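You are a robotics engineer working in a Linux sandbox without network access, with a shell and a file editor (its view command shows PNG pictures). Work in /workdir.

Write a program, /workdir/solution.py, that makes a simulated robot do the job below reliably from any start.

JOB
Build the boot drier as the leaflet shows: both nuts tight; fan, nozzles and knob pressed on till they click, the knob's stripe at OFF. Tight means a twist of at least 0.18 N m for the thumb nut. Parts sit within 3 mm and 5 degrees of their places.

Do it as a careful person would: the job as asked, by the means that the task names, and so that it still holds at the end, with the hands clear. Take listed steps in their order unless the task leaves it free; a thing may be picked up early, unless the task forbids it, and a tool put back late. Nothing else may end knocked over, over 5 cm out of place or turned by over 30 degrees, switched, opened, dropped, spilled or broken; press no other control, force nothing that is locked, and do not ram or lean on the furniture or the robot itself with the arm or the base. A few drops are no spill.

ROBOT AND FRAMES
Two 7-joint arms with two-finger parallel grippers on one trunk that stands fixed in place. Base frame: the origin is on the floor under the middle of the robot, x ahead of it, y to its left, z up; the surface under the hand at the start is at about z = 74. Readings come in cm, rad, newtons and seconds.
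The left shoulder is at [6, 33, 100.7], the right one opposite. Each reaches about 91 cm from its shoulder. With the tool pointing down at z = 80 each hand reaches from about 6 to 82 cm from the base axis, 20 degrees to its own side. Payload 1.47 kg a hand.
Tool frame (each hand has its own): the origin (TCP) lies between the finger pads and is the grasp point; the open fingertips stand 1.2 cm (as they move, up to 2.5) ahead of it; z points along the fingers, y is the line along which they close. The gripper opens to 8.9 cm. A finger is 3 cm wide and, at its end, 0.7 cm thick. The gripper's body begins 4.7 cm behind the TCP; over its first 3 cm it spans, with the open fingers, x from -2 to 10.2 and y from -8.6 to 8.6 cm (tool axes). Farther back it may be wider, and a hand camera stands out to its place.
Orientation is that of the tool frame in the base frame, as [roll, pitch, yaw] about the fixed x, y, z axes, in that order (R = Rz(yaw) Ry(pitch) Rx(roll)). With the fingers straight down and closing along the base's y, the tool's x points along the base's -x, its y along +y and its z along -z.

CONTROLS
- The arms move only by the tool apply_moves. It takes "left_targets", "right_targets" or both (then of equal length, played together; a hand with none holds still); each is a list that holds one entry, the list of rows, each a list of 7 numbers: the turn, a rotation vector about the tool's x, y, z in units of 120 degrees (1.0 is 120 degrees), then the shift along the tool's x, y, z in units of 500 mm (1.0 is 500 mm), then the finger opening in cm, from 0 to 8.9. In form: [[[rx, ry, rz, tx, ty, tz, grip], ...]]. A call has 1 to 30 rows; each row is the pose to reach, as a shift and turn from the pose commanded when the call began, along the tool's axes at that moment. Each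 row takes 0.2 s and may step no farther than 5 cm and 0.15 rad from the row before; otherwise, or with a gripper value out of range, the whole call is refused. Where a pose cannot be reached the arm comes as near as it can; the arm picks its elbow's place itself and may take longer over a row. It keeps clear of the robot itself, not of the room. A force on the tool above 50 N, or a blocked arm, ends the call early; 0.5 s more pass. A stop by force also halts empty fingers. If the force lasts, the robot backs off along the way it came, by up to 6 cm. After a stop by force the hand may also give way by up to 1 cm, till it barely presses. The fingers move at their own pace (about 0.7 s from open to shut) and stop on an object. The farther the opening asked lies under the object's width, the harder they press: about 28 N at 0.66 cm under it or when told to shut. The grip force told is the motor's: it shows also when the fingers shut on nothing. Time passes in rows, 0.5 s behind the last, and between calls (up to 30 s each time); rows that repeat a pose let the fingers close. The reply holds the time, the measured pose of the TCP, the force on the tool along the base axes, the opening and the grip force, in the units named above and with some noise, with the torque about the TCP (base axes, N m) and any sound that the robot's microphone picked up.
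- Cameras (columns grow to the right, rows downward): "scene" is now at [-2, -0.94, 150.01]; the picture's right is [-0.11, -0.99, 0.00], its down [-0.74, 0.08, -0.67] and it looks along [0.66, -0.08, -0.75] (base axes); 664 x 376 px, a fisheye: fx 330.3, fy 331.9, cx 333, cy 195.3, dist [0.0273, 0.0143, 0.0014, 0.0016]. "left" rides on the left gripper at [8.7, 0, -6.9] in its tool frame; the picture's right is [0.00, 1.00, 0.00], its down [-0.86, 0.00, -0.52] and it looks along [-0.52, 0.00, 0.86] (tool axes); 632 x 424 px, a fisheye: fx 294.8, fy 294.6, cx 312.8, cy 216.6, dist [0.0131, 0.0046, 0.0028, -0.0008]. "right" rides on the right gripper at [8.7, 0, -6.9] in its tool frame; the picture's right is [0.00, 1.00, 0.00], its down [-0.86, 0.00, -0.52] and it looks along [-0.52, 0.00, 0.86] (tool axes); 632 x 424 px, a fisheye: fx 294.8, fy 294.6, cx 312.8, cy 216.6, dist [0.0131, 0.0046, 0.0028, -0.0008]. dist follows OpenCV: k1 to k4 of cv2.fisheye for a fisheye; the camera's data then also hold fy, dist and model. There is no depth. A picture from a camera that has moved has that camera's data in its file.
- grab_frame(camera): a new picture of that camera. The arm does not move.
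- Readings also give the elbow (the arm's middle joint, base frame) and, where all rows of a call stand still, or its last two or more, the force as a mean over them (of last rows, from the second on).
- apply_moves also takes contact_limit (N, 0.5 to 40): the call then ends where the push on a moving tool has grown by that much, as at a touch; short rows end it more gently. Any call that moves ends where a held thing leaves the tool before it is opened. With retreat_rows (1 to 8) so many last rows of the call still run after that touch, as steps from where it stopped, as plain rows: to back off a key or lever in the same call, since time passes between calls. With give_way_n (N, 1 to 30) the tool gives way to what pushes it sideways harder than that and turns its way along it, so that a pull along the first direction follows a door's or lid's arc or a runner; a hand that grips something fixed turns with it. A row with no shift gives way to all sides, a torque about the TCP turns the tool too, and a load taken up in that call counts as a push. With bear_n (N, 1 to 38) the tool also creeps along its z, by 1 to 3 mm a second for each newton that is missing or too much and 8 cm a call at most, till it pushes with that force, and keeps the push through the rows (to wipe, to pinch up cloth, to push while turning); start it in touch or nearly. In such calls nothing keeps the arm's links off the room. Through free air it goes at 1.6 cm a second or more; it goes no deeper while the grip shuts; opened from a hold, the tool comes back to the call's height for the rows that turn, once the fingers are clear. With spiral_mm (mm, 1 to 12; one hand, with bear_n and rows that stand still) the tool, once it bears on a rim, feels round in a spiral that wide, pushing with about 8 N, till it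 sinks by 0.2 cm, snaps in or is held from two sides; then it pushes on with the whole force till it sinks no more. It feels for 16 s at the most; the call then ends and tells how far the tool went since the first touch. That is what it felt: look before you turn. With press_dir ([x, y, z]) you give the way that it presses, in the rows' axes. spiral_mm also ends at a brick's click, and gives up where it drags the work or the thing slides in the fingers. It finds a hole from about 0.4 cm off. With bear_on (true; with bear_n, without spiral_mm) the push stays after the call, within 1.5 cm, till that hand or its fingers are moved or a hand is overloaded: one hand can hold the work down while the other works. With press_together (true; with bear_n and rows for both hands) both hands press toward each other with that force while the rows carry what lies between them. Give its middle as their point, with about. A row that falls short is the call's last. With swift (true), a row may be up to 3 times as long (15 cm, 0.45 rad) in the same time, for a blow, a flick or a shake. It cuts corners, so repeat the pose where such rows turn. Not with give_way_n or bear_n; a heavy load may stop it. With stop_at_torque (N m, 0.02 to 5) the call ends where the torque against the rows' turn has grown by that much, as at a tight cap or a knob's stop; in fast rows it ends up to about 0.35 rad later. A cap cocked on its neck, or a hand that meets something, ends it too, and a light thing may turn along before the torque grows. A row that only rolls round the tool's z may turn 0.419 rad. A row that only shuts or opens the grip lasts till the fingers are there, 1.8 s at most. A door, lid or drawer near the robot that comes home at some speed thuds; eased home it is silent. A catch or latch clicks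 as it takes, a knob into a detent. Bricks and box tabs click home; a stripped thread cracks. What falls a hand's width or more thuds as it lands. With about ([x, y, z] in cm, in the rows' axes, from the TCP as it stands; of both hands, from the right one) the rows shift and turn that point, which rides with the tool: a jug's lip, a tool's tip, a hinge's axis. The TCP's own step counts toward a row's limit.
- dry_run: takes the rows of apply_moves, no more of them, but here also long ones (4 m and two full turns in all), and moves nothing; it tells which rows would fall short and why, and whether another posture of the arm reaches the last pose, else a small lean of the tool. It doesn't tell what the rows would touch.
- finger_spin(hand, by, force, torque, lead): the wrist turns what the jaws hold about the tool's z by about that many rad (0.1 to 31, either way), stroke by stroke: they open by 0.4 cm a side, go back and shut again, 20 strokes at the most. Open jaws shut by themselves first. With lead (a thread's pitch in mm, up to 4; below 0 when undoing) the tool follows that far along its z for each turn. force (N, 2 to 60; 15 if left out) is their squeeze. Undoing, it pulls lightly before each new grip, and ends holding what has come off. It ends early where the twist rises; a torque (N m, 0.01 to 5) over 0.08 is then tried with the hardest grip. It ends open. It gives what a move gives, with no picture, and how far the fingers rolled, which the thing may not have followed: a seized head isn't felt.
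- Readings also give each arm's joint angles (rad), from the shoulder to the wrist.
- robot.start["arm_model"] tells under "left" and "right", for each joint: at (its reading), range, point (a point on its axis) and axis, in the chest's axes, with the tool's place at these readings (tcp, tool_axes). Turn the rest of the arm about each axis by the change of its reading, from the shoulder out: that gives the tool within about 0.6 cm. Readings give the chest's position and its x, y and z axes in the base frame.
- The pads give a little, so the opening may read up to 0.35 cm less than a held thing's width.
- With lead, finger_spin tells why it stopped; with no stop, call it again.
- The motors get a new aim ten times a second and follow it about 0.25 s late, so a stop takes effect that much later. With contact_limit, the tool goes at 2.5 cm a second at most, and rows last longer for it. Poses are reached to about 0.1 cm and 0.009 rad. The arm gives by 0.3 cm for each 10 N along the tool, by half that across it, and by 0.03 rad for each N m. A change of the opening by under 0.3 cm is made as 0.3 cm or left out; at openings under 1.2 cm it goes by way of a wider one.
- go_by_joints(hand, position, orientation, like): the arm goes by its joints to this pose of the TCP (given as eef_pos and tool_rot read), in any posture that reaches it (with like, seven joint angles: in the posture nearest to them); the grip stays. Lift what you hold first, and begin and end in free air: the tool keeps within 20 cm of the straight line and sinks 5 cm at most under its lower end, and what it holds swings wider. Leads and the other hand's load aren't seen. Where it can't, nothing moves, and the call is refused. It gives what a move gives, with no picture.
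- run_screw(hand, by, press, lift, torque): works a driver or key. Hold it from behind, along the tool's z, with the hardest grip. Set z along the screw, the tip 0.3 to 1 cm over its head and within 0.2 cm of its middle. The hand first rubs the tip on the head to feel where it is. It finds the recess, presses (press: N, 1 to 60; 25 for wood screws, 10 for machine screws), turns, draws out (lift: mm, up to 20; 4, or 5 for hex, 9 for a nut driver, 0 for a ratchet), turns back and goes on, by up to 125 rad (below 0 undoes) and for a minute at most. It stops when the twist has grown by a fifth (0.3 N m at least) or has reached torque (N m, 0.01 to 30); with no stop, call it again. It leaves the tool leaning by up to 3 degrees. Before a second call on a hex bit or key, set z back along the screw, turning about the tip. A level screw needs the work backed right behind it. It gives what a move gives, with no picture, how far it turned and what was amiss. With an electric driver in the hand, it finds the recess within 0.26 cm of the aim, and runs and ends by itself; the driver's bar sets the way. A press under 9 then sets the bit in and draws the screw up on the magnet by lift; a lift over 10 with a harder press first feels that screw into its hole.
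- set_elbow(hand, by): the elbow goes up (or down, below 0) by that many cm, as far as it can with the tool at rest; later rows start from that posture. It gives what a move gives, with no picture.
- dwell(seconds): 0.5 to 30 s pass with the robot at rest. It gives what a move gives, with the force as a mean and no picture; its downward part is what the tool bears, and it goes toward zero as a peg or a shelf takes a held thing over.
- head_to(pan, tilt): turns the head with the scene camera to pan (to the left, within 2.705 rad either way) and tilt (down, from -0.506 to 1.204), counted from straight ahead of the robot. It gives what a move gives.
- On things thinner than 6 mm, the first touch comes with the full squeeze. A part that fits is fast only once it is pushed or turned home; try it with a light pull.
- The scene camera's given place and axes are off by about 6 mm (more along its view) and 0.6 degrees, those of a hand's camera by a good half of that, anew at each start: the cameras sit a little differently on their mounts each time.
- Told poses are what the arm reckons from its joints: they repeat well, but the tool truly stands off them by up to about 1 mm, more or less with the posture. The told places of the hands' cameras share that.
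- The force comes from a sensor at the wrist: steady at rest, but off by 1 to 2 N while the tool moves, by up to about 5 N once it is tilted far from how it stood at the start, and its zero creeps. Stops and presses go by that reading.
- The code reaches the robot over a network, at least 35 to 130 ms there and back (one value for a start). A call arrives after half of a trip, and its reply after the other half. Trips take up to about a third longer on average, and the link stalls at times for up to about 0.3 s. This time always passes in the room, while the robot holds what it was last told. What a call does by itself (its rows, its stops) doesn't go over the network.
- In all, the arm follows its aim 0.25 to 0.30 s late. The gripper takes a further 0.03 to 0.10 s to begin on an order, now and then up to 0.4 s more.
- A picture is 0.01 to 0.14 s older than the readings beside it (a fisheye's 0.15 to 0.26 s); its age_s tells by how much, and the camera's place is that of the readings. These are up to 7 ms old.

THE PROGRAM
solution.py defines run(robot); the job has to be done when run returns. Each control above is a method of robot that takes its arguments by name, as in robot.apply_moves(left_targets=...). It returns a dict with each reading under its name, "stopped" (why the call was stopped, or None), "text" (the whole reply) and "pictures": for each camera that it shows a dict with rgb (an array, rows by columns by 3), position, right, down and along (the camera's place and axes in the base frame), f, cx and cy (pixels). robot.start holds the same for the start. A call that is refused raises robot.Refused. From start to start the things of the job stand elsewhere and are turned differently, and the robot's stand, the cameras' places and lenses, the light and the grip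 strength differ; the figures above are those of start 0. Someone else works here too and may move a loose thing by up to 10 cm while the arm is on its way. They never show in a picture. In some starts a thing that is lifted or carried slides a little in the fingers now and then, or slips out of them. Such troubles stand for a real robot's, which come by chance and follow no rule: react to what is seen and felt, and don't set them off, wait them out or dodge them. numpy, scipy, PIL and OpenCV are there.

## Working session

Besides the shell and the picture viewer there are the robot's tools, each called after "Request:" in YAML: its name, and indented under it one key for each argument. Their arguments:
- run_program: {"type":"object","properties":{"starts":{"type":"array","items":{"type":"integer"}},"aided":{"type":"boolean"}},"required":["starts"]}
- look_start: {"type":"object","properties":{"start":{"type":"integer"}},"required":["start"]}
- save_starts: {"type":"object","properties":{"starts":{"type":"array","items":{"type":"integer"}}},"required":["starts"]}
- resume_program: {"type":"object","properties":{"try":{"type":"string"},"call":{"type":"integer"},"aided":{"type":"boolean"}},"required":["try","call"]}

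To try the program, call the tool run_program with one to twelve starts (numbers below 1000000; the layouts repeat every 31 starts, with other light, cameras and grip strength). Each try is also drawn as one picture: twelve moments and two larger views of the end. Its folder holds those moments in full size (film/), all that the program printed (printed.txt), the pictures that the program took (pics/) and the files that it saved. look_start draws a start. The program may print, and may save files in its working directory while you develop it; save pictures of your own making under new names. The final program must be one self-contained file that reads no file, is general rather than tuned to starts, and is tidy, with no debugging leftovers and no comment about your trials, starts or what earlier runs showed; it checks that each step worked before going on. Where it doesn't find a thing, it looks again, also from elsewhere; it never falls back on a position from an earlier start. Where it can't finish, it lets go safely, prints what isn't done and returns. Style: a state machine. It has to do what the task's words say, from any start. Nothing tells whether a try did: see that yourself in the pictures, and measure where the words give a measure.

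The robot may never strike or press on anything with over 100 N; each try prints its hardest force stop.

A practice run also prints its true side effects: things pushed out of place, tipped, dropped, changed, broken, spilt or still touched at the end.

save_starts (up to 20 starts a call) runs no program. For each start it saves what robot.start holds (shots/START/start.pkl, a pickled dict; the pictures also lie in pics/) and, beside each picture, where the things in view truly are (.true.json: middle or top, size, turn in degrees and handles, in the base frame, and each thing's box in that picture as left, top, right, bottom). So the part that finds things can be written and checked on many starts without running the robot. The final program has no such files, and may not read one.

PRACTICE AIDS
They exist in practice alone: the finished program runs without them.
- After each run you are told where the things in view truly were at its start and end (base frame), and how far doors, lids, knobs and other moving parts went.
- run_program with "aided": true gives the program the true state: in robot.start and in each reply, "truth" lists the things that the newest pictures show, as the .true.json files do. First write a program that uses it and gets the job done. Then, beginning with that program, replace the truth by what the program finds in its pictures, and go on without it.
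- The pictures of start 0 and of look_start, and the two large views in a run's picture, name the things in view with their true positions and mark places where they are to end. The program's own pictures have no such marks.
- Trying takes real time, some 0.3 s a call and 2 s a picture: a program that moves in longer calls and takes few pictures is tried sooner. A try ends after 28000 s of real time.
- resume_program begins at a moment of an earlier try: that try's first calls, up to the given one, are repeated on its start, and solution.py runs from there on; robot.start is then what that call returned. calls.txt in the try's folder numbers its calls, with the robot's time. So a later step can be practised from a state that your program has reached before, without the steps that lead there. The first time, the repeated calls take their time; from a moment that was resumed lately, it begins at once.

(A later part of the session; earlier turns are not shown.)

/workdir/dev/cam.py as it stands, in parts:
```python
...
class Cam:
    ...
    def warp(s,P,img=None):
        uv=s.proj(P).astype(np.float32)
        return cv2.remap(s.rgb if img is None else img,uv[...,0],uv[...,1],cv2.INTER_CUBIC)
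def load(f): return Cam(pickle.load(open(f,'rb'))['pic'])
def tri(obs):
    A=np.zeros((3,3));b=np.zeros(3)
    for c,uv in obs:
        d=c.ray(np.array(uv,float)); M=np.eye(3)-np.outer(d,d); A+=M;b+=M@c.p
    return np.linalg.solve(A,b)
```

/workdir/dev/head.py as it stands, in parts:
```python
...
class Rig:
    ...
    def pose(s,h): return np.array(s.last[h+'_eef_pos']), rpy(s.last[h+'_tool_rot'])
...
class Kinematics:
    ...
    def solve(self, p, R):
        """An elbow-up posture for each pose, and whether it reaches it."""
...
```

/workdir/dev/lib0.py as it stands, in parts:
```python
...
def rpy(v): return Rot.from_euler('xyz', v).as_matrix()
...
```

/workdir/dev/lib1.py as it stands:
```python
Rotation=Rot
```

View /workdir/pics/t.png

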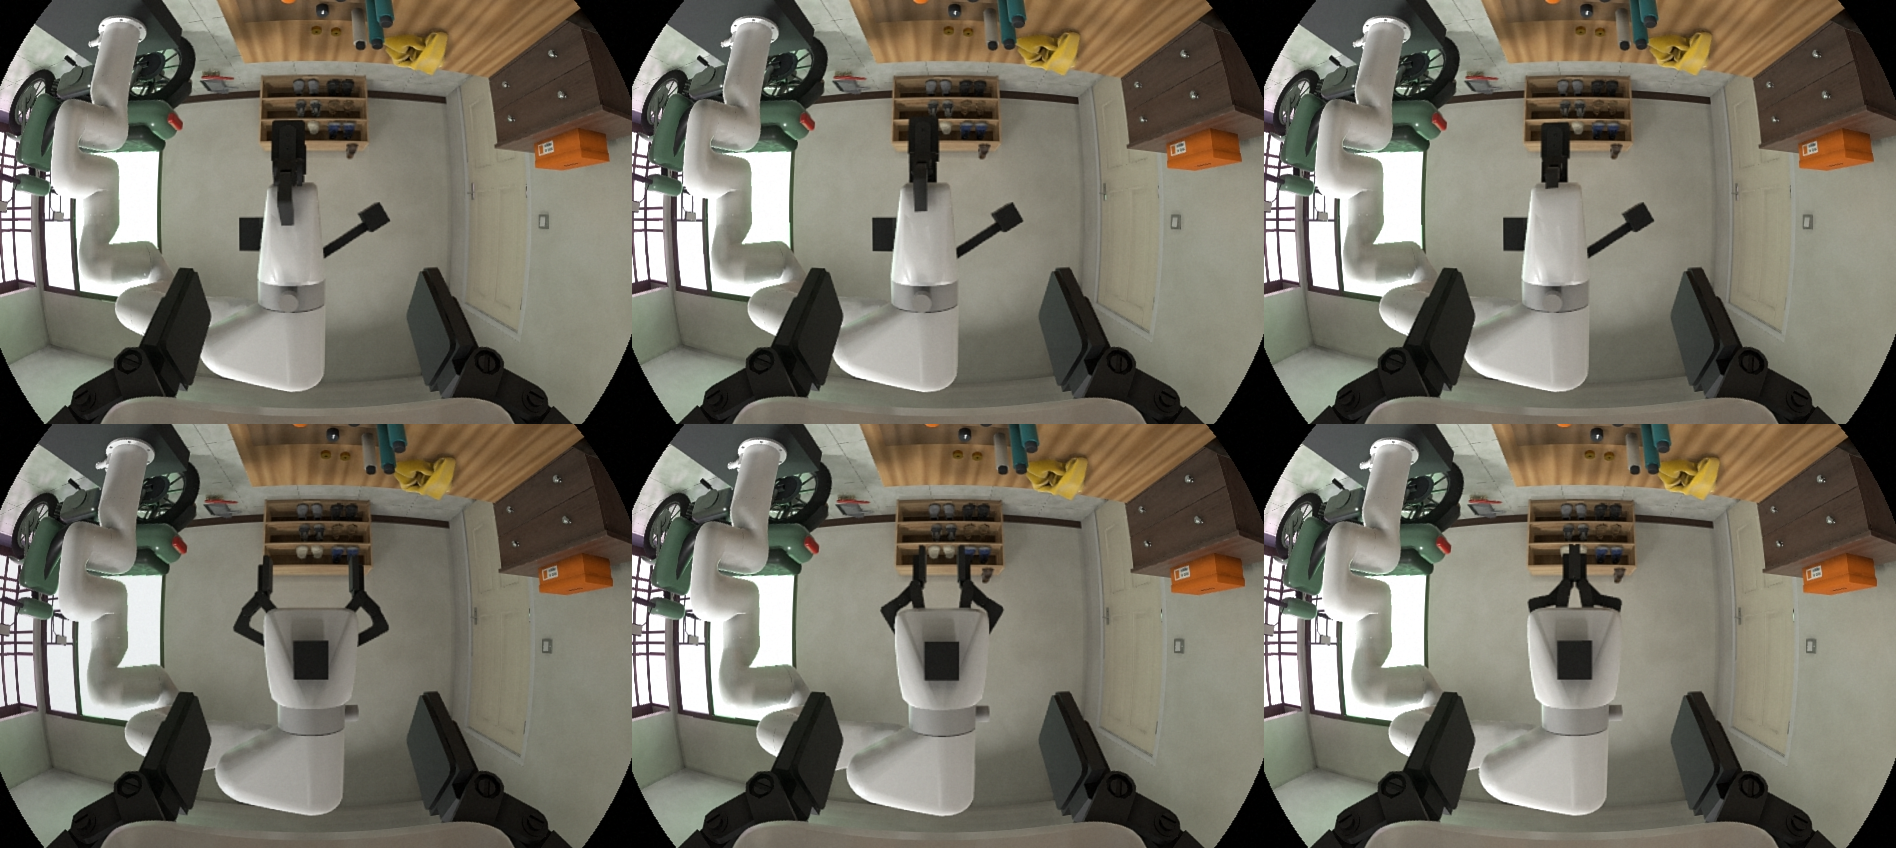

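```bash
cd /workdir && cat >> dev/cam.py <<'E'
def plane_view(c,o,a,b,ra,rb,ppc=20,grid=1,gain=1.0,lab=2):
    u,v=np.meshgrid(np.arange(ra[0],ra[1],1/ppc),np.arange(rb[1],rb[0],-1/ppc))
    im=c.warp(np.array(o,float)+u[...,None]*np.array(a,float)+v[...,None]*np.array(b,float))[...,::-1].copy()
    im=(255*(im/255.)**(1/gain)).astype(np.uint8)
    ov=im.copy()
    for k in np.arange(np.ceil(ra[0]),ra[1],grid):
        x=int(round((k-ra[0])*ppc)); cv2.line(ov,(x,0),(x,im.shape[0]),(0,255,255) if k%5==0 else (255,200,0),1)
    for k in np.arange(np.ceil(rb[0]),rb[1],grid):
        y=int(round((rb[1]-k)*ppc)); cv2.line(ov,(0,y),(im.shape[1],y),(0,255,255) if k%5==0 else (255,200,0),1)
    im=cv2.addWeighted(im,.75,ov,.25,0)
    for k in np.arange(np.ceil(ra[0]),ra[1]):
        if k%lab==0: cv2.putText(im,'%d'%k,(int((k-ra[0])*ppc)-5,12),0,.4,(0,0,255),1)
    for k in np.arange(np.ceil(rb[0]),rb[1]):
        if k%lab==0: cv2.putText(im,'%d'%k,(1,int((rb[1]-k)*ppc)+4),0,.4,(0,0,255),1)
    return im
E
python3 - <<'E'
import sys; sys.path.insert(0,'dev')
from cam import *
from lib0 import *
out=[]
for i in [1,3,4,5]:
    d=pickle.load(open(f'runs/005_start11/G{i}.pkl','rb')); c=Cam(d['pic']); p=np.array(d['last']['right_eef_pos']); R=rpy(d['last']['right_tool_rot'])
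    out.append(plane_view(c,p,R[:,0] if i<3 else R[:,1],-R[:,2],(-12,12) if i<3 else (-10,10),(-4,30),22,gain=1.6))
cv2.imwrite('pics/t.png',np.hstack(out))
E
```

```text
(no output)
```

View /workdir/pics/t.png

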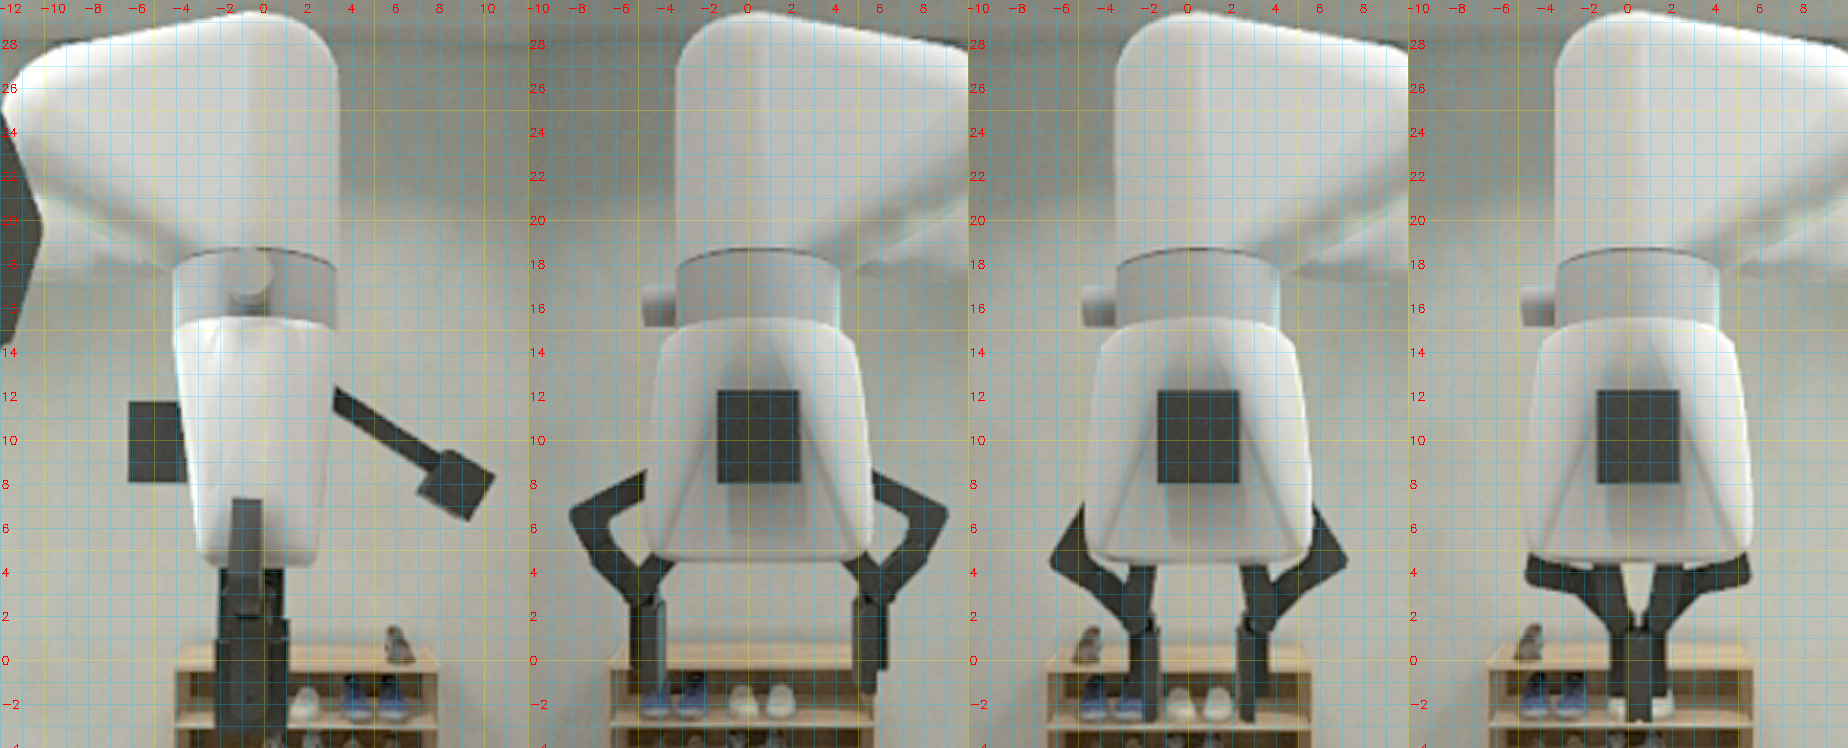

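```bash
cd /workdir && python3 - <<'E'
import cv2,numpy as np,pickle,sys
def im(n,box=None,s=2):
    a=cv2.imread(f'runs/005_start11/{n}.png')
    a=(255*(a/255.)**.8).astype(np.uint8)
    if box: a=a[box[1]:box[1]+box[3],box[0]:box[0]+box[2]]
    return cv2.resize(a,None,fx=s,fy=s,interpolation=cv2.INTER_CUBIC)
b=(86,50,460,300)
cv2.imwrite('pics/t.png',np.vstack([np.hstack([im(n,b) for n in r]) for r in [['L6','L7'],['L9','L11'],['L2','L15']]]))
E
```

```text
(no output)
```

View /workdir/pics/t.png

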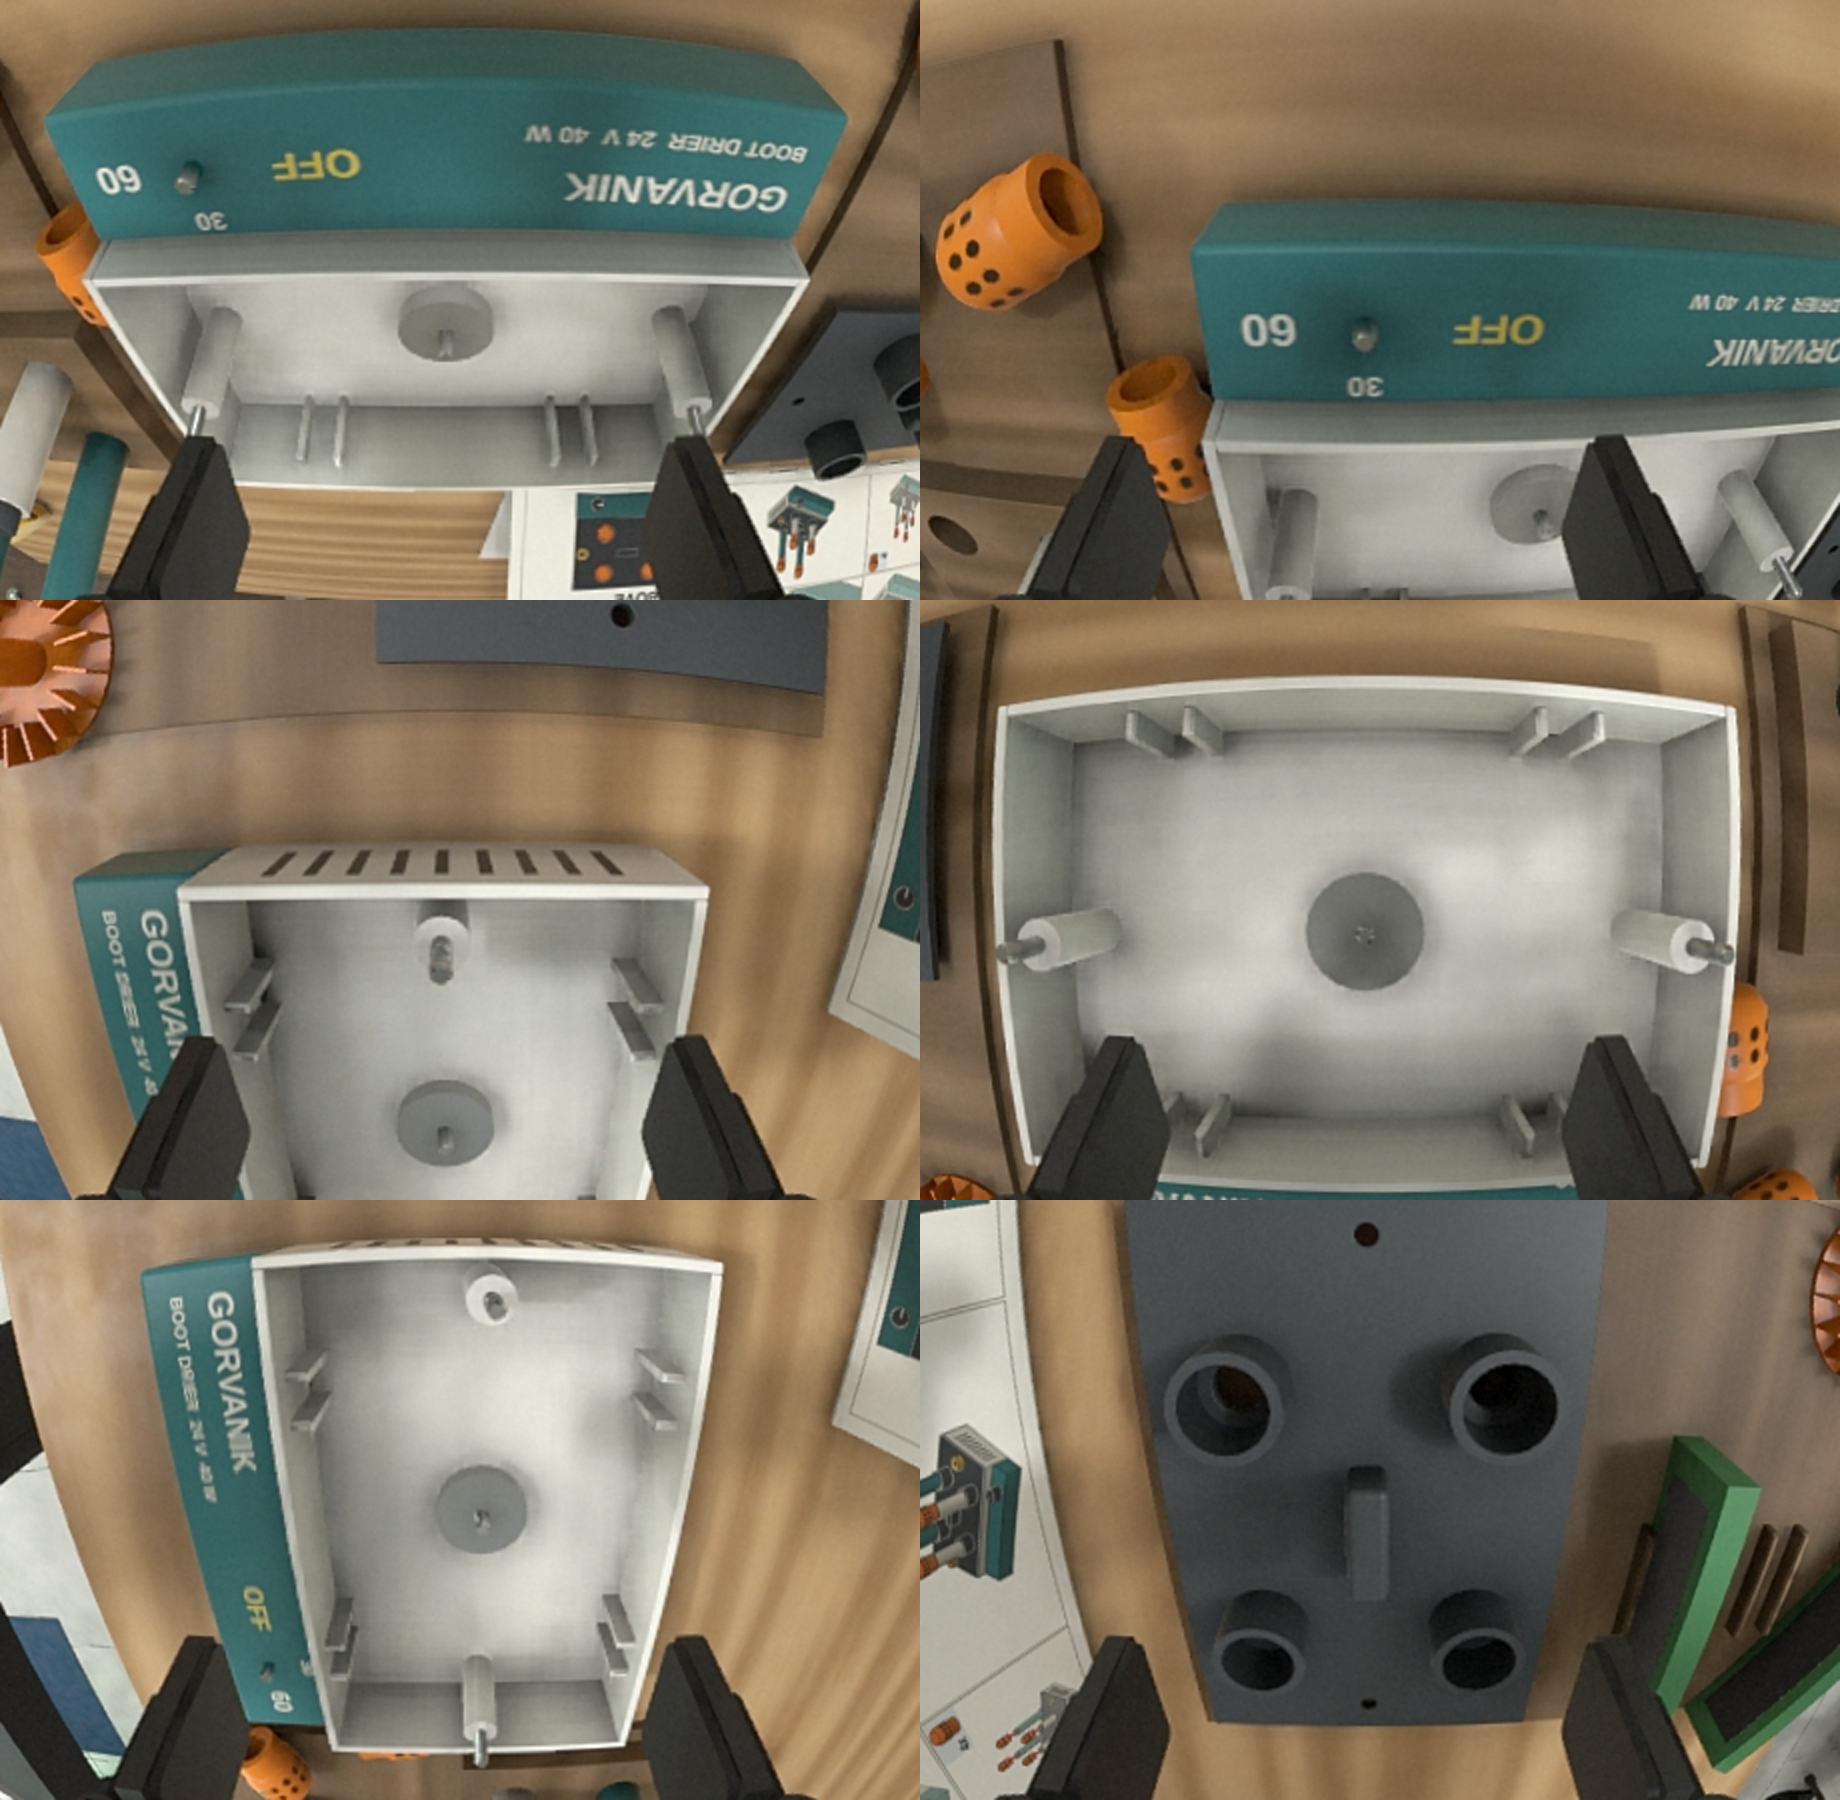

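```bash
cd /workdir && python3 - <<'E'
import sys; sys.path.insert(0,'dev')
from cam import *
np.set_printoptions(precision=2,suppress=True)
N=['L6','L7','L9','L11','L2','L15']
C={n:load(f'runs/005_start11/{n}.pkl') for n in N}
def un(x,y):
    k=int(y//600)*2+int(x//920); return (C[N[k]],(86+(x%920+.5)/2-.5,50+(y%600+.5)/2-.5))
def T(name,*pts):
    P=tri([un(*p) for p in pts]); print(name,np.array([-(P[1]-2),P[0]-54.5,P[2]-74]))
T('rim back left',(708,887),(1000,707),(722,1264))
T('rim front left',(180,887),(252,1258),(808,280),(1027,1162))
T('rim front right',(84,281),(1705,1165),(331,1751),(1204,438))
T('panel front left',(846,117),(77,881),(143,1274))
T('panel front right',(48,118),(1193,248),(219,1720))
T('knob shaft top',(185,183),(1364,339),(264,1675))
T('motor top',(446,330),(446,1128),(1366,932),(482,1513))
T('shaft top',(446,350),(446,1147),(1366,936),(484,1522))
T('pillar L top',(691,405),(442,943),(1037,946),(492,1302),(1776,560))
T('stud L top',(441,972),(1005,954),(495,1310),(1796,593))
T('rib back L outer tip',(592,461),(1131,739),(668,1378))
T('rib back L inner tip',(556,461),(1189,733),(662,1422))
E
```

```text
rim back left [-11.36   6.94   5.31]
rim front left [-11.28  -7.49   5.42]
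rim front right [11.24 -7.7   5.35]
panel front left [-11.15 -12.33   3.76]
panel front right [ 10.22 -13.27   5.16]
knob shaft top [  6.98 -10.44   4.66]
motor top [-0.03 -0.34  1.37]
shaft top [-0.04 -0.33  2.4 ]
pillar L top [-9.54 -0.25  5.23]
stud L top [-9.65 -0.29  7.  ]
rib back L outer tip [-6.88  5.83  4.46]
rib back L inner tip [-5.15  5.91  4.29]
```

```bash
mkdir -p /workdir/src && cd /workdir && cat > src/00_head.py <<'E'
"""Builds the boot drier: fan, filters, cover, nuts, knob, long tubes, short tubes, nozzles.

Lengths are in cm, angles in rad, forces in N. Every part is found in the hand cameras' pictures by
fitting its shape, and every step is a state that checks its own result before the next one begins.
"""
import itertools

import cv2
import numpy as np
from scipy import ndimage
from scipy.spatial.transform import Rotation

UP = np.array([0.0, 0.0, 1.0])
HANDS = ("left", "right")


# ---------------------------------------------------------------- geometry

def unit(v):
    v = np.asarray(v, float)
    return v / (np.linalg.norm(v, axis=-1, keepdims=True) + 1e-12)


def turn(vector):
    return Rotation.from_rotvec(vector).as_matrix()


def turn_vector(R):
    return Rotation.from_matrix(R).as_rotvec()


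def turn_onto(a, b):
    """The smallest turn that takes direction a to direction b."""
    axis = np.cross(a, b)
    if np.linalg.norm(axis) < 1e-9:
        axis = 1e-9 * unit(np.cross(a, [0.6, 0.7, 0.39]))
    return turn(unit(axis * 1e6) * np.arctan2(np.linalg.norm(axis), np.dot(a, b)))


def angle_between(a, b):
    return float(np.arccos(np.clip(np.dot(unit(a), unit(b)), -1, 1)))


class Pose:
    """A place and three axes; poses chain with @."""

    def __init__(self, p=(0, 0, 0), R=None):
        self.p = np.array(p, float)
        self.R = np.eye(3) if R is None else np.array(R, float)

    def __matmul__(self, other):
        return Pose(self.R @ other.p + self.p, self.R @ other.R)

    def inverse(self):
        return Pose(-self.R.T @ self.p, self.R.T)

    def out(self, points):
        return np.asarray(points, float) @ self.R.T + self.p

    def into(self, points):
        return (np.asarray(points, float) - self.p) @ self.R

    def shifted(self, shift):
        return Pose(self.p + shift, self.R)

    @property
    def z(self):
        return self.R[:, 2]

    @property
    def yaw(self):
        return float(np.arctan2(self.R[1, 0], self.R[0, 0]))


def level(p, yaw=0.0):
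    return Pose(p, turn(UP * yaw))


E
cat > src/10_shape.py <<'E'
class Shape:
    """A solid of boxes and turned bodies, with the edges that a camera can see on it.

    A box is (paint, x, y, half x, half y, bottom, top), a turned body (paint, x, y, [(radius, z), ...]),
    and a ring (x, y, radius, z, facing) is the rim of a hole in a face that looks up (1) or down (-1).
    """

    def __init__(self, boxes=(), turned=(), rings=(), pitch=0.3):
        self.boxes = np.array([(x, y, (a + b) / 2, hx, hy, (b - a) / 2)
                               for _, x, y, hx, hy, a, b in boxes]).reshape(-1, 6)
        self.cones = np.array([(x, y, r, a, s, b, PAINTS.index(paint)) for paint, x, y, line in turned
                               for (r, a), (s, b) in zip(line, line[1:]) if b > a]).reshape(-1, 7)
        x, y, r, a, s, b = self.cones.T[:6]
        self.rods = np.stack([x, y, (a + b) / 2, np.minimum(r, s), np.maximum(r, s), (b - a) / 2], 1)
        self.pitch, self.runs = pitch, []
        for (paint, *_), box in zip(boxes, self.boxes):
            self.add_box_edges(paint, box[:3], box[3:])
        for paint, x, y, line in turned:
            line = np.array([(0, line[0][1])] + list(line) + [(0, line[-1][1])], float)
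            normals = unit(np.diff(line, axis=0))[:, ::-1] * [1, -1]
            for (r, z), below, above in zip(line[1:-1], normals, normals[1:]):
                self.add_circle(paint, x, y, r, z, below, above)
        for x, y, r, z, facing in rings:
            self.add_circle("mark", x, y, r, z, (0, facing), (0, facing))
        self.points, self.along, self.face_a, self.face_b, self.paint = (np.concatenate(c) for c in zip(*self.runs))
        self.sharp = ((self.face_a * self.face_b).sum(1) < 0.6) | (self.paint == PAINTS.index("mark"))
        self.middle = (self.points.min(0) + self.points.max(0)) / 2
        self.radius = np.linalg.norm(self.points - self.middle, axis=1).max()

    def add_run(self, paint, *columns):
        n = len(columns[0])
        self.runs.append([np.broadcast_to(c, (n, 3)) for c in columns] + [np.full(n, PAINTS.index(paint))])

    def add_box_edges(self, paint, middle, half):
        for k, sa, sb in itertools.product(range(3), (-1, 1), (-1, 1)):
            along, a, b = np.roll(np.eye(3), -k, axis=0) * [[1], [sa], [sb]]
            n = max(1, round(2 * half[k] / self.pitch))
            spread = (np.arange(n)[:, None] + 0.5) * 2 / n - 1
            self.add_run(paint, middle + (a + b + spread * along) * half, along, a, b)

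    def add_circle(self, paint, x, y, r, z, below, above):
        t = np.linspace(0, 2 * np.pi, max(16, round(2 * np.pi * r / self.pitch)), endpoint=False)
        out = np.stack([np.cos(t), np.sin(t), 0 * t], 1)
        self.add_run(paint, (x, y, z) + r * out, np.cross(UP, out),
                     below[0] * out + below[1] * UP, above[0] * out + above[1] * UP)

    def distance(self, P):
        """Signed distance of points from the surface."""
        P = P[..., None, :]
        best = np.full(P.shape[:-2], np.inf)
        gaps = [np.abs(P - self.boxes[:, :3]) - self.boxes[:, 3:]]
        d = P - self.rods[:, :3]
        gaps.append(np.stack([np.hypot(d[..., 0], d[..., 1]) - self.rods[:, 4], np.abs(d[..., 2]) - self.rods[:, 5]], -1))
        for gap in gaps:
            if gap.size:
                best = np.minimum(best, (np.linalg.norm(np.maximum(gap, 0), axis=-1) + np.minimum(gap.max(-1), 0)).min(-1))
        return best

    def hides(self, P, eye, grow=0.0):
        """Which points this solid, grown by so much, hides from the eye."""
        d = (eye - P + 1e-9)[:, None]
        o = P[:, None] - self.boxes[:, :3]
        mid, half = -o / d, np.maximum(self.boxes[:, 3:] + grow, 0) / np.abs(d)
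        hidden = (np.maximum((mid - half).max(-1), 0) < np.minimum((mid + half).min(-1), 1)).any(1)
        o = P[:, None] - self.rods[:, :3]
        dd = (d[..., :2] ** 2).sum(-1)
        mid = -(o[..., :2] * d[..., :2]).sum(-1) / dd
        half = mid ** 2 - ((o[..., :2] ** 2).sum(-1) - np.maximum(self.rods[:, 3] + grow, 0) ** 2) / dd
        half = np.sqrt(np.maximum(half, 0))
        z_mid, z_half = -o[..., 2] / d[..., 2], (self.rods[:, 5] + grow / 3) / np.abs(d[..., 2])
        enter, leave = np.maximum(mid - half, z_mid - z_half), np.minimum(mid + half, z_mid + z_half)
        return hidden | (np.maximum(enter, 0) < np.minimum(leave, 1)).any(1)

    def edges(self, eye):
        """Points on the visible edges, their directions, the way out of the outline (zero on creases), their paints."""
        sight = unit(eye - self.points)
        a, b = (self.face_a * sight).sum(1), (self.face_b * sight).sum(1)
        outline = (a > 0) != (b > 0)
        keep = outline | ((a > 0.08) & (b > 0.08) & self.sharp)
        found = [(self.points[keep], self.along[keep], ((self.face_a + self.face_b) * outline[:, None])[keep], self.paint[keep])]
        for x, y, r, low, s, high, paint in self.cones:
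            e = eye - (x, y, low)
            cosine = (r + (s - r) / (high - low) * e[2]) / (np.hypot(e[0], e[1]) + 1e-9)
            if abs(cosine) < 0.97:
                n = max(1, round(np.hypot(high - low, s - r) / self.pitch))
                for t in np.arctan2(e[1], e[0]) + np.array([-1, 1]) * np.arccos(cosine):
                    out = np.array([np.cos(t), np.sin(t), 0])
                    run = (s - r) * out + (high - low) * UP
                    points = (x, y, low) + r * out + (np.arange(n)[:, None] + 0.5) / n * run
                    normal = (high - low) * out - (s - r) * UP
                    found.append((points, np.tile(unit(run), (n, 1)), np.tile(unit(normal), (n, 1)), np.full(n, int(paint))))
        points, along, outward, paint = (np.concatenate(c) for c in zip(*found))
        seen = ~self.hides(points, eye, -0.06)
        return points[seen], along[seen], outward[seen], paint[seen]


class Thing:
    """A shape at a pose."""

    def __init__(self, kind, pose, shape=None):
        self.kind, self.pose, self.shape = kind, pose, shape or SHAPES[kind]

    @property
    def middle(self):
        return self.pose.out(self.shape.middle)

    def distance(self, points):
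        return self.shape.distance(self.pose.into(points))

    def hides(self, points, eye, grow=0.0):
        sight = eye - points
        share = np.clip(((self.middle - points) * sight).sum(1) / (sight ** 2).sum(1), 0, 1)
        near = np.linalg.norm(points + share[:, None] * sight - self.middle, axis=1) < self.shape.radius + 1
        near[near] = self.shape.hides(self.pose.into(points[near]), self.pose.into(eye), grow)
        return near


def tip_ahead(opening):
    """How far the fingertips stand ahead of the TCP; they swing forward as they close."""
    return np.sqrt(5.5 ** 2 - (opening / 2 - 0.89) ** 2) - 3.0


def gripper_boxes(opening):
    tip, side = tip_ahead(opening), opening / 2
    boxes = [("mark", 0, 0, 2.5, 5.1, -9, -4.7), ("mark", 0, 0, 3.7, 5.0, -15.5, -9), ("mark", -4.6, 0, 1.3, 1.8, -11.9, -8)]
    for s in (-1, 1):
        boxes += [("mark", 0, s * (side + 0.35), 1.5, 0.35, tip - 1.1, tip),
                  ("mark", 0, s * (side + 0.65), 1.5, 0.65, tip - 4.2, tip - 1.1),
                  ("mark", 0, s * (side + 0.8), 1.45, 0.8, tip - 7.5, tip - 4.2),
                  ("mark", 0, s * (side + 1.9), 0.75, 0.8, tip - 7.5, tip - 4.6),
                  ("mark", 0, s * (side + 3.4), 0.75, 0.9, tip - 8.6, tip - 5.7)]
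    return boxes


E
cat > src/20_view.py <<'E'
# ---------------------------------------------------------------- pictures

class View:
    """One picture of a hand camera; mount is the camera's true pose relative to the told one."""

    def __init__(self, picture, hand, tool, opening, mount):
        axes = np.stack([picture["right"], picture["down"], picture["along"]], 1)
        self.told = Pose(picture["position"], Rotation.from_matrix(axes).as_matrix())
        self.hand, self.tool, self.mount = hand, tool, mount
        self.focal = np.array([picture["f"], picture["fy"]])
        self.centre = np.array([picture["cx"], picture["cy"]])
        self.lens = np.r_[picture["dist"][::-1], 1.0]
        self.rgb = picture["rgb"]
        self.smooth = cv2.GaussianBlur(self.rgb.astype(np.float32), (0, 0), 0.6)
        self.gripper = Thing("gripper", tool, Shape(gripper_boxes(opening), pitch=5))

    @property
    def camera(self):
        return self.told @ self.mount

    def pixels(self, points):
        q = self.camera.into(points)
        r = np.hypot(q[..., 0], q[..., 1]) + 1e-9
        t = np.minimum(np.arctan2(r, q[..., 2]), 1.6)
        return self.centre + self.focal * q[..., :2] * (t * np.polyval(self.lens, t * t) / r)[..., None]

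    def rays(self, pixels):
        q = (np.asarray(pixels, float) - self.centre) / self.focal
        t = bent = np.linalg.norm(q, axis=-1, keepdims=True) + 1e-9
        for _ in range(5):
            t = bent / np.polyval(self.lens, t * t)
        return np.concatenate([np.sin(t) * q / bent, np.cos(t)], -1) @ self.camera.R.T

    def shows(self, points, others=(), grow=0.15):
        """Which points lie in the picture, hidden neither by the gripper nor by the other things."""
        uv, eye = self.pixels(points), self.camera.p
        seen = ((uv > 6) & (uv < np.array(self.rgb.shape[1::-1]) - 7)).all(1)
        seen &= np.linalg.norm((uv - self.centre) / self.focal, axis=1) < 1.03
        for thing in [self.gripper, *others]:
            seen[seen] = ~thing.hides(points[seen], eye, grow)
        return seen


def sample(image, uv):
    """The image at an (n, m) table of pixel places."""
    uv = uv.astype(np.float32)
    return cv2.remap(image, uv[..., 0], uv[..., 1], cv2.INTER_LINEAR, borderMode=cv2.BORDER_REPLICATE)


E
cat > dev/meas.py <<'E'
import pickle,glob,sys,os
PAINTS=("mark","white","teal","dark","orange","green","brass","wood")
for f in ['00_head','10_shape','20_view']: exec(open(f'/workdir/src/{f}.py').read())
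np.set_printoptions(precision=3,suppress=True,linewidth=170)
def loadview(f,hand,mount):
    d=pickle.load(open(f,'rb')); l=d['last']
    v=View(d['pic'],hand,Pose(l[hand+'_eef_pos'],Rotation.from_euler('xyz',l[hand+'_tool_rot']).as_matrix()),l[hand+'_gripper_width'],mount); v.name=f; return v
def corr(v,th,others=(),reach=6):
    X,T,O,paint=th.shape.edges(th.pose.into(v.camera.p))
    W=th.pose.out(X); k=v.shows(W,others); X,T,W=X[k],T[k],W[k]
    if len(X)<5: return None
    uv=v.pixels(W); t=v.pixels(W+0.01*T@th.pose.R.T)-uv; t=unit(t); n=t[:,::-1]*[1,-1]
    s=np.arange(-reach-1,reach+1.01,.5)
    prof=sum(sample(v.smooth,uv[:,None]+s[:,None]*n[:,None]+o*t[:,None]) for o in(-1.2,0,1.2))/3
    g=np.linalg.norm(prof[:,2:]-prof[:,:-2],axis=-1)/np.sqrt(prof[:,1:-1].mean(-1)/100+.1); s=s[1:-1]
    g=ndimage.gaussian_filter1d(g,.8,axis=1)
    a,b,c=g[:,:-2],g[:,1:-1],g[:,2:]
    pk=(b>a)&(b>=c); pos=s[1:-1]+.25*(a-c)/np.minimum(a-2*b+c,-1e-6)
    return X,uv,n,np.where(pk,pos,0),pk*(b**2/(b**2+8**2))**2
def overlay(v,things,zoom=3,box=None,gam=.75,marks=True):
    im=(255*(v.rgb[...,::-1]/255.)**gam).astype(np.uint8)
    im=cv2.resize(im,None,fx=zoom,fy=zoom,interpolation=cv2.INTER_CUBIC); allp=[]
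    for th in things:
        X=th.shape.edges(th.pose.into(v.camera.p))[0]; W=th.pose.out(X); W=W[v.shows(W,[o for o in things if o is not th])]
        uv=(v.pixels(W)+.5)*zoom-.5; allp.append(uv)
        if marks:
          for p in uv: cv2.circle(im,(int(p[0]*16),int(p[1]*16)),14,(255,0,255),-1,cv2.LINE_AA,4)
    if box:
        c=(v.pixels(things[0].middle)+.5)*zoom
        im=cv2.getRectSubPix(im,box,(float(c[0]),float(c[1])))
    return im
def measure(views,build,par,free,poses,pfree,mounts=(),sig=(3,2,1.5,1,.8,.7),viewfree=True,others=(),verbose=True):
    """build(par)->list of shapes; poses list; pfree: per thing 6 prior sigmas"""
    for sg in sig:
        shapes=build(par); ths=[Thing('x',p,s) for p,s in zip(poses,shapes)]
        pert=[]
        for f in free:
            q=dict(par); q[f]+=1e-5; pert.append(build(q))
        nP=len(free)+6*len(ths)+6*len(mounts)+6*len(views); rows=[]
        for vi,v in enumerate(views):
            for ti,th in enumerate(ths):
                c=corr(v,th,[o for o in ths if o is not th]+list(others),int(3*sg+2))
                if c is None: continue
                X,uv,n,pos,w=c; W=th.pose.out(X)
                g=np.stack([((v.pixels(W+.001*e)-uv)*n).sum(1)/.001 for e in np.eye(3)],1)
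                J=np.zeros((len(X),nP)); eye=th.pose.into(v.camera.p)
                from scipy.spatial import cKDTree
                for k,sh in enumerate(pert):
                    X2=sh[ti].edges(eye)[0]; d,i=cKDTree(X2).query(X); dX=(X2[i]-X)/1e-5*(d<1e-3)[:,None]
                    J[:,k]=(dX@th.pose.R.T*g).sum(1)
                o=len(free)+6*ti; J[:,o:o+6]=np.c_[g,np.cross(W-th.pose.p,g)]
                cam=v.camera; Jc=-np.c_[g@cam.R,np.cross(W-cam.p,g)@cam.R]
                for mi,m in enumerate(mounts):
                    if v.mount is m: o=len(free)+6*len(ths)+6*mi; J[:,o:o+6]=Jc
                o=len(free)+6*len(ths)+6*len(mounts)+6*vi; J[:,o:o+6]=Jc
                rows.append((J,pos,w))
        J,pos,w=(np.concatenate(c) for c in zip(*rows))
        vs=[.04]*3+[.0015]*3 if viewfree else [1e-5]*6
        prior=np.r_[[.3]*len(free),np.ravel(pfree),np.ravel([[.5]*3+[.01]*3]*len(mounts)),vs*len(views)]
        off=np.zeros(nP)
        for vi,v in enumerate(views):
            if not hasattr(v,'off'): v.off=np.zeros(6); v.told0=v.told
            o=nP-6*len(views)+6*vi; off[o:o+6]=v.off
        x=np.zeros(nP)
        for it in range(8):
            r=pos-(J@x)[:,None]; k=w*np.exp(-r*r/2/sg**2); ks=k.sum(1); tgt=(k*pos).sum(1)/(ks+1e-9); ww=ks/(ks+.15)*.3
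            H=J.T@(J*ww[:,None])+np.diag(1/prior**2); x=np.linalg.solve(H,J.T@(ww*tgt)-off/prior**2)
        for k,f in enumerate(free): par[f]+=x[k]
        for ti,p in enumerate(poses):
            d=x[len(free)+6*ti:][:6]; p.p=p.p+d[:3]; p.R=turn(d[3:])@p.R
        for mi,m in enumerate(mounts):
            d=x[len(free)+6*len(ths)+6*mi:][:6]; q=m@Pose(d[:3],turn(d[3:])); m.p,m.R=q.p,q.R
        for vi,v in enumerate(views):
            o=nP-6*len(views)+6*vi; v.off=v.off+x[o:o+6]; v.told=v.told0@Pose(v.off[:3],turn(v.off[3:]))
    if verbose:
        sd=np.sqrt(np.diag(np.linalg.inv(H)))
        print('rms %.2f support %.2f'%(np.sqrt((ww*(tgt-J@x)**2).sum()/ww.sum()),ww.mean()/.3),' '.join('%s=%.3f(%.2f)'%(f,par[f],sd[k]) for k,f in enumerate(free)))
        for p in poses: print(' pose',p.p,'z',p.z,'yaw %.2f'%np.degrees(p.yaw))
        for m in mounts: print(' mount',m.p,np.degrees(turn_vector(m.R)))
        print(' view off rms',np.sqrt(np.mean([v.off**2 for v in views],0))*[1,1,1,57,57,57])
E
cat > dev/m_base.py <<'E'
exec(open('dev/meas.py').read())
M={'left':Pose(),'right':Pose()}
V=[loadview(f'runs/005_start11/L{i}.pkl','left',M['left']) for i in range(12)]+[loadview(f'runs/005_start11/R{i}.pkl','right',M['right']) for i in range(4)]
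def base(p):
    g=type('o',(),p); t=g.wall/2
    b=[("white",0,0,g.hx,g.hy,0,g.floor),("teal",0,-(g.hy+g.py)/2,g.phx,(g.py-g.hy)/2,0,g.ph)]
    for s in(-1,1):
        b+=[("white",0,s*(g.hy-t),g.hx,t,0,g.h),("white",s*(g.hx-t),0,t,g.hy,0,g.h)]
        for x in(-g.r1,-g.r2,g.r1,g.r2): b.append(("white",x,s*(g.ry+g.hy-t)/2,g.rt,(g.hy-t-g.ry)/2,0.1,g.rh))
    l=[("mark",0,0,[(g.mr,0.1),(g.mr,g.mh)]),("mark",0,0,[(g.sr,.5),(g.sr,g.sh)]),("mark",g.kx,g.ky,[(g.kr,1),(g.kr,g.kh)])]
    for s in(-1,1): l+=[("white",s*g.px,0,[(g.pr,.1),(g.pr,g.pih)]),("mark",s*g.px,0,[(g.tr,3),(g.tr,g.th)])]
    return [Shape(b,l,pitch=.41)]
par=dict(hx=11.5,hy=7.5,wall=.3,floor=.4,py=12.5,phx=11.5,ph=3.9,h=5.7,r1=5.15,r2=6.9,ry=6.1,rt=.1,rh=4.6,mr=1.8,mh=1.6,sr=.25,sh=2.7,kx=7,ky=-10.1,kr=.3,kh=4.9,px=9.75,pr=.7,pih=5.6,tr=.3,th=7.6)
P=[level([54.5,2,74],-np.pi/2)]
measure(V,base,par,['ph','h'],P,[[1e-4]*6],list(M.values()),sig=(5,4,3,2,1.5),viewfree=False)
measure(V,base,par,[k for k in par if k not in('hx','py')],P,[[1e-4]*6],list(M.values()),sig=(2,1.5,1,.8,.7))
pickle.dump(({h:(m.p,m.R) for h,m in M.items()},par),open('dev/m11.pkl','wb'))
th=[Thing('b',P[0],base(par)[0])]
cv2.imwrite('pics/t.png',np.vstack([np.hstack([overlay(V[i],th,2)[100:700,172:1092] for i in r]) for r in[[6,7],[9,11]]]))
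E
time python3 dev/m_base.py
```

```text
rms 0.99 support 0.74 ph=3.541(0.01) h=5.261(0.01)
 pose [54.499  2.    74.   ] z [-0.002 -0.     1.   ] yaw -90.04
 mount [ 0.03  -0.168 -0.357] [-0.217  0.647  0.158]
 mount [-0.441  0.009  0.315] [-0.12   0.748 -0.166]
 view off rms [0. 0. 0. 0. 0. 0.]
rms 0.46 support 0.69 hy=7.508(0.00) wall=0.388(0.00) floor=-0.230(0.02) phx=11.478(0.01) ph=2.970(0.02) h=4.732(0.01) r1=5.470(0.01) r2=6.947(0.01) ry=6.214(0.01) rt=0.001(0.00) rh=3.661(0.02) mr=1.993(0.01) mh=0.910(0.02) sr=0.228(0.01) sh=1.668(0.03) kx=7.017(0.01) ky=-10.210(0.01) kr=0.239(0.01) kh=4.024(0.03) px=9.808(0.01) pr=0.810(0.01) pih=4.752(0.02) tr=0.272(0.01) th=6.641(0.02)
 pose [54.499  2.    74.   ] z [-0.002 -0.     1.   ] yaw -90.04
 mount [ 0.176 -0.396  0.174] [-0.284  0.337  0.025]
 mount [-0.462 -0.306  0.912] [-0.28   0.78  -0.114]
 view off rms [0.049 0.084 0.053 0.12  0.074 0.067]
real	0m16.552s
user	0m18.605s
sys	0m0.303s
```

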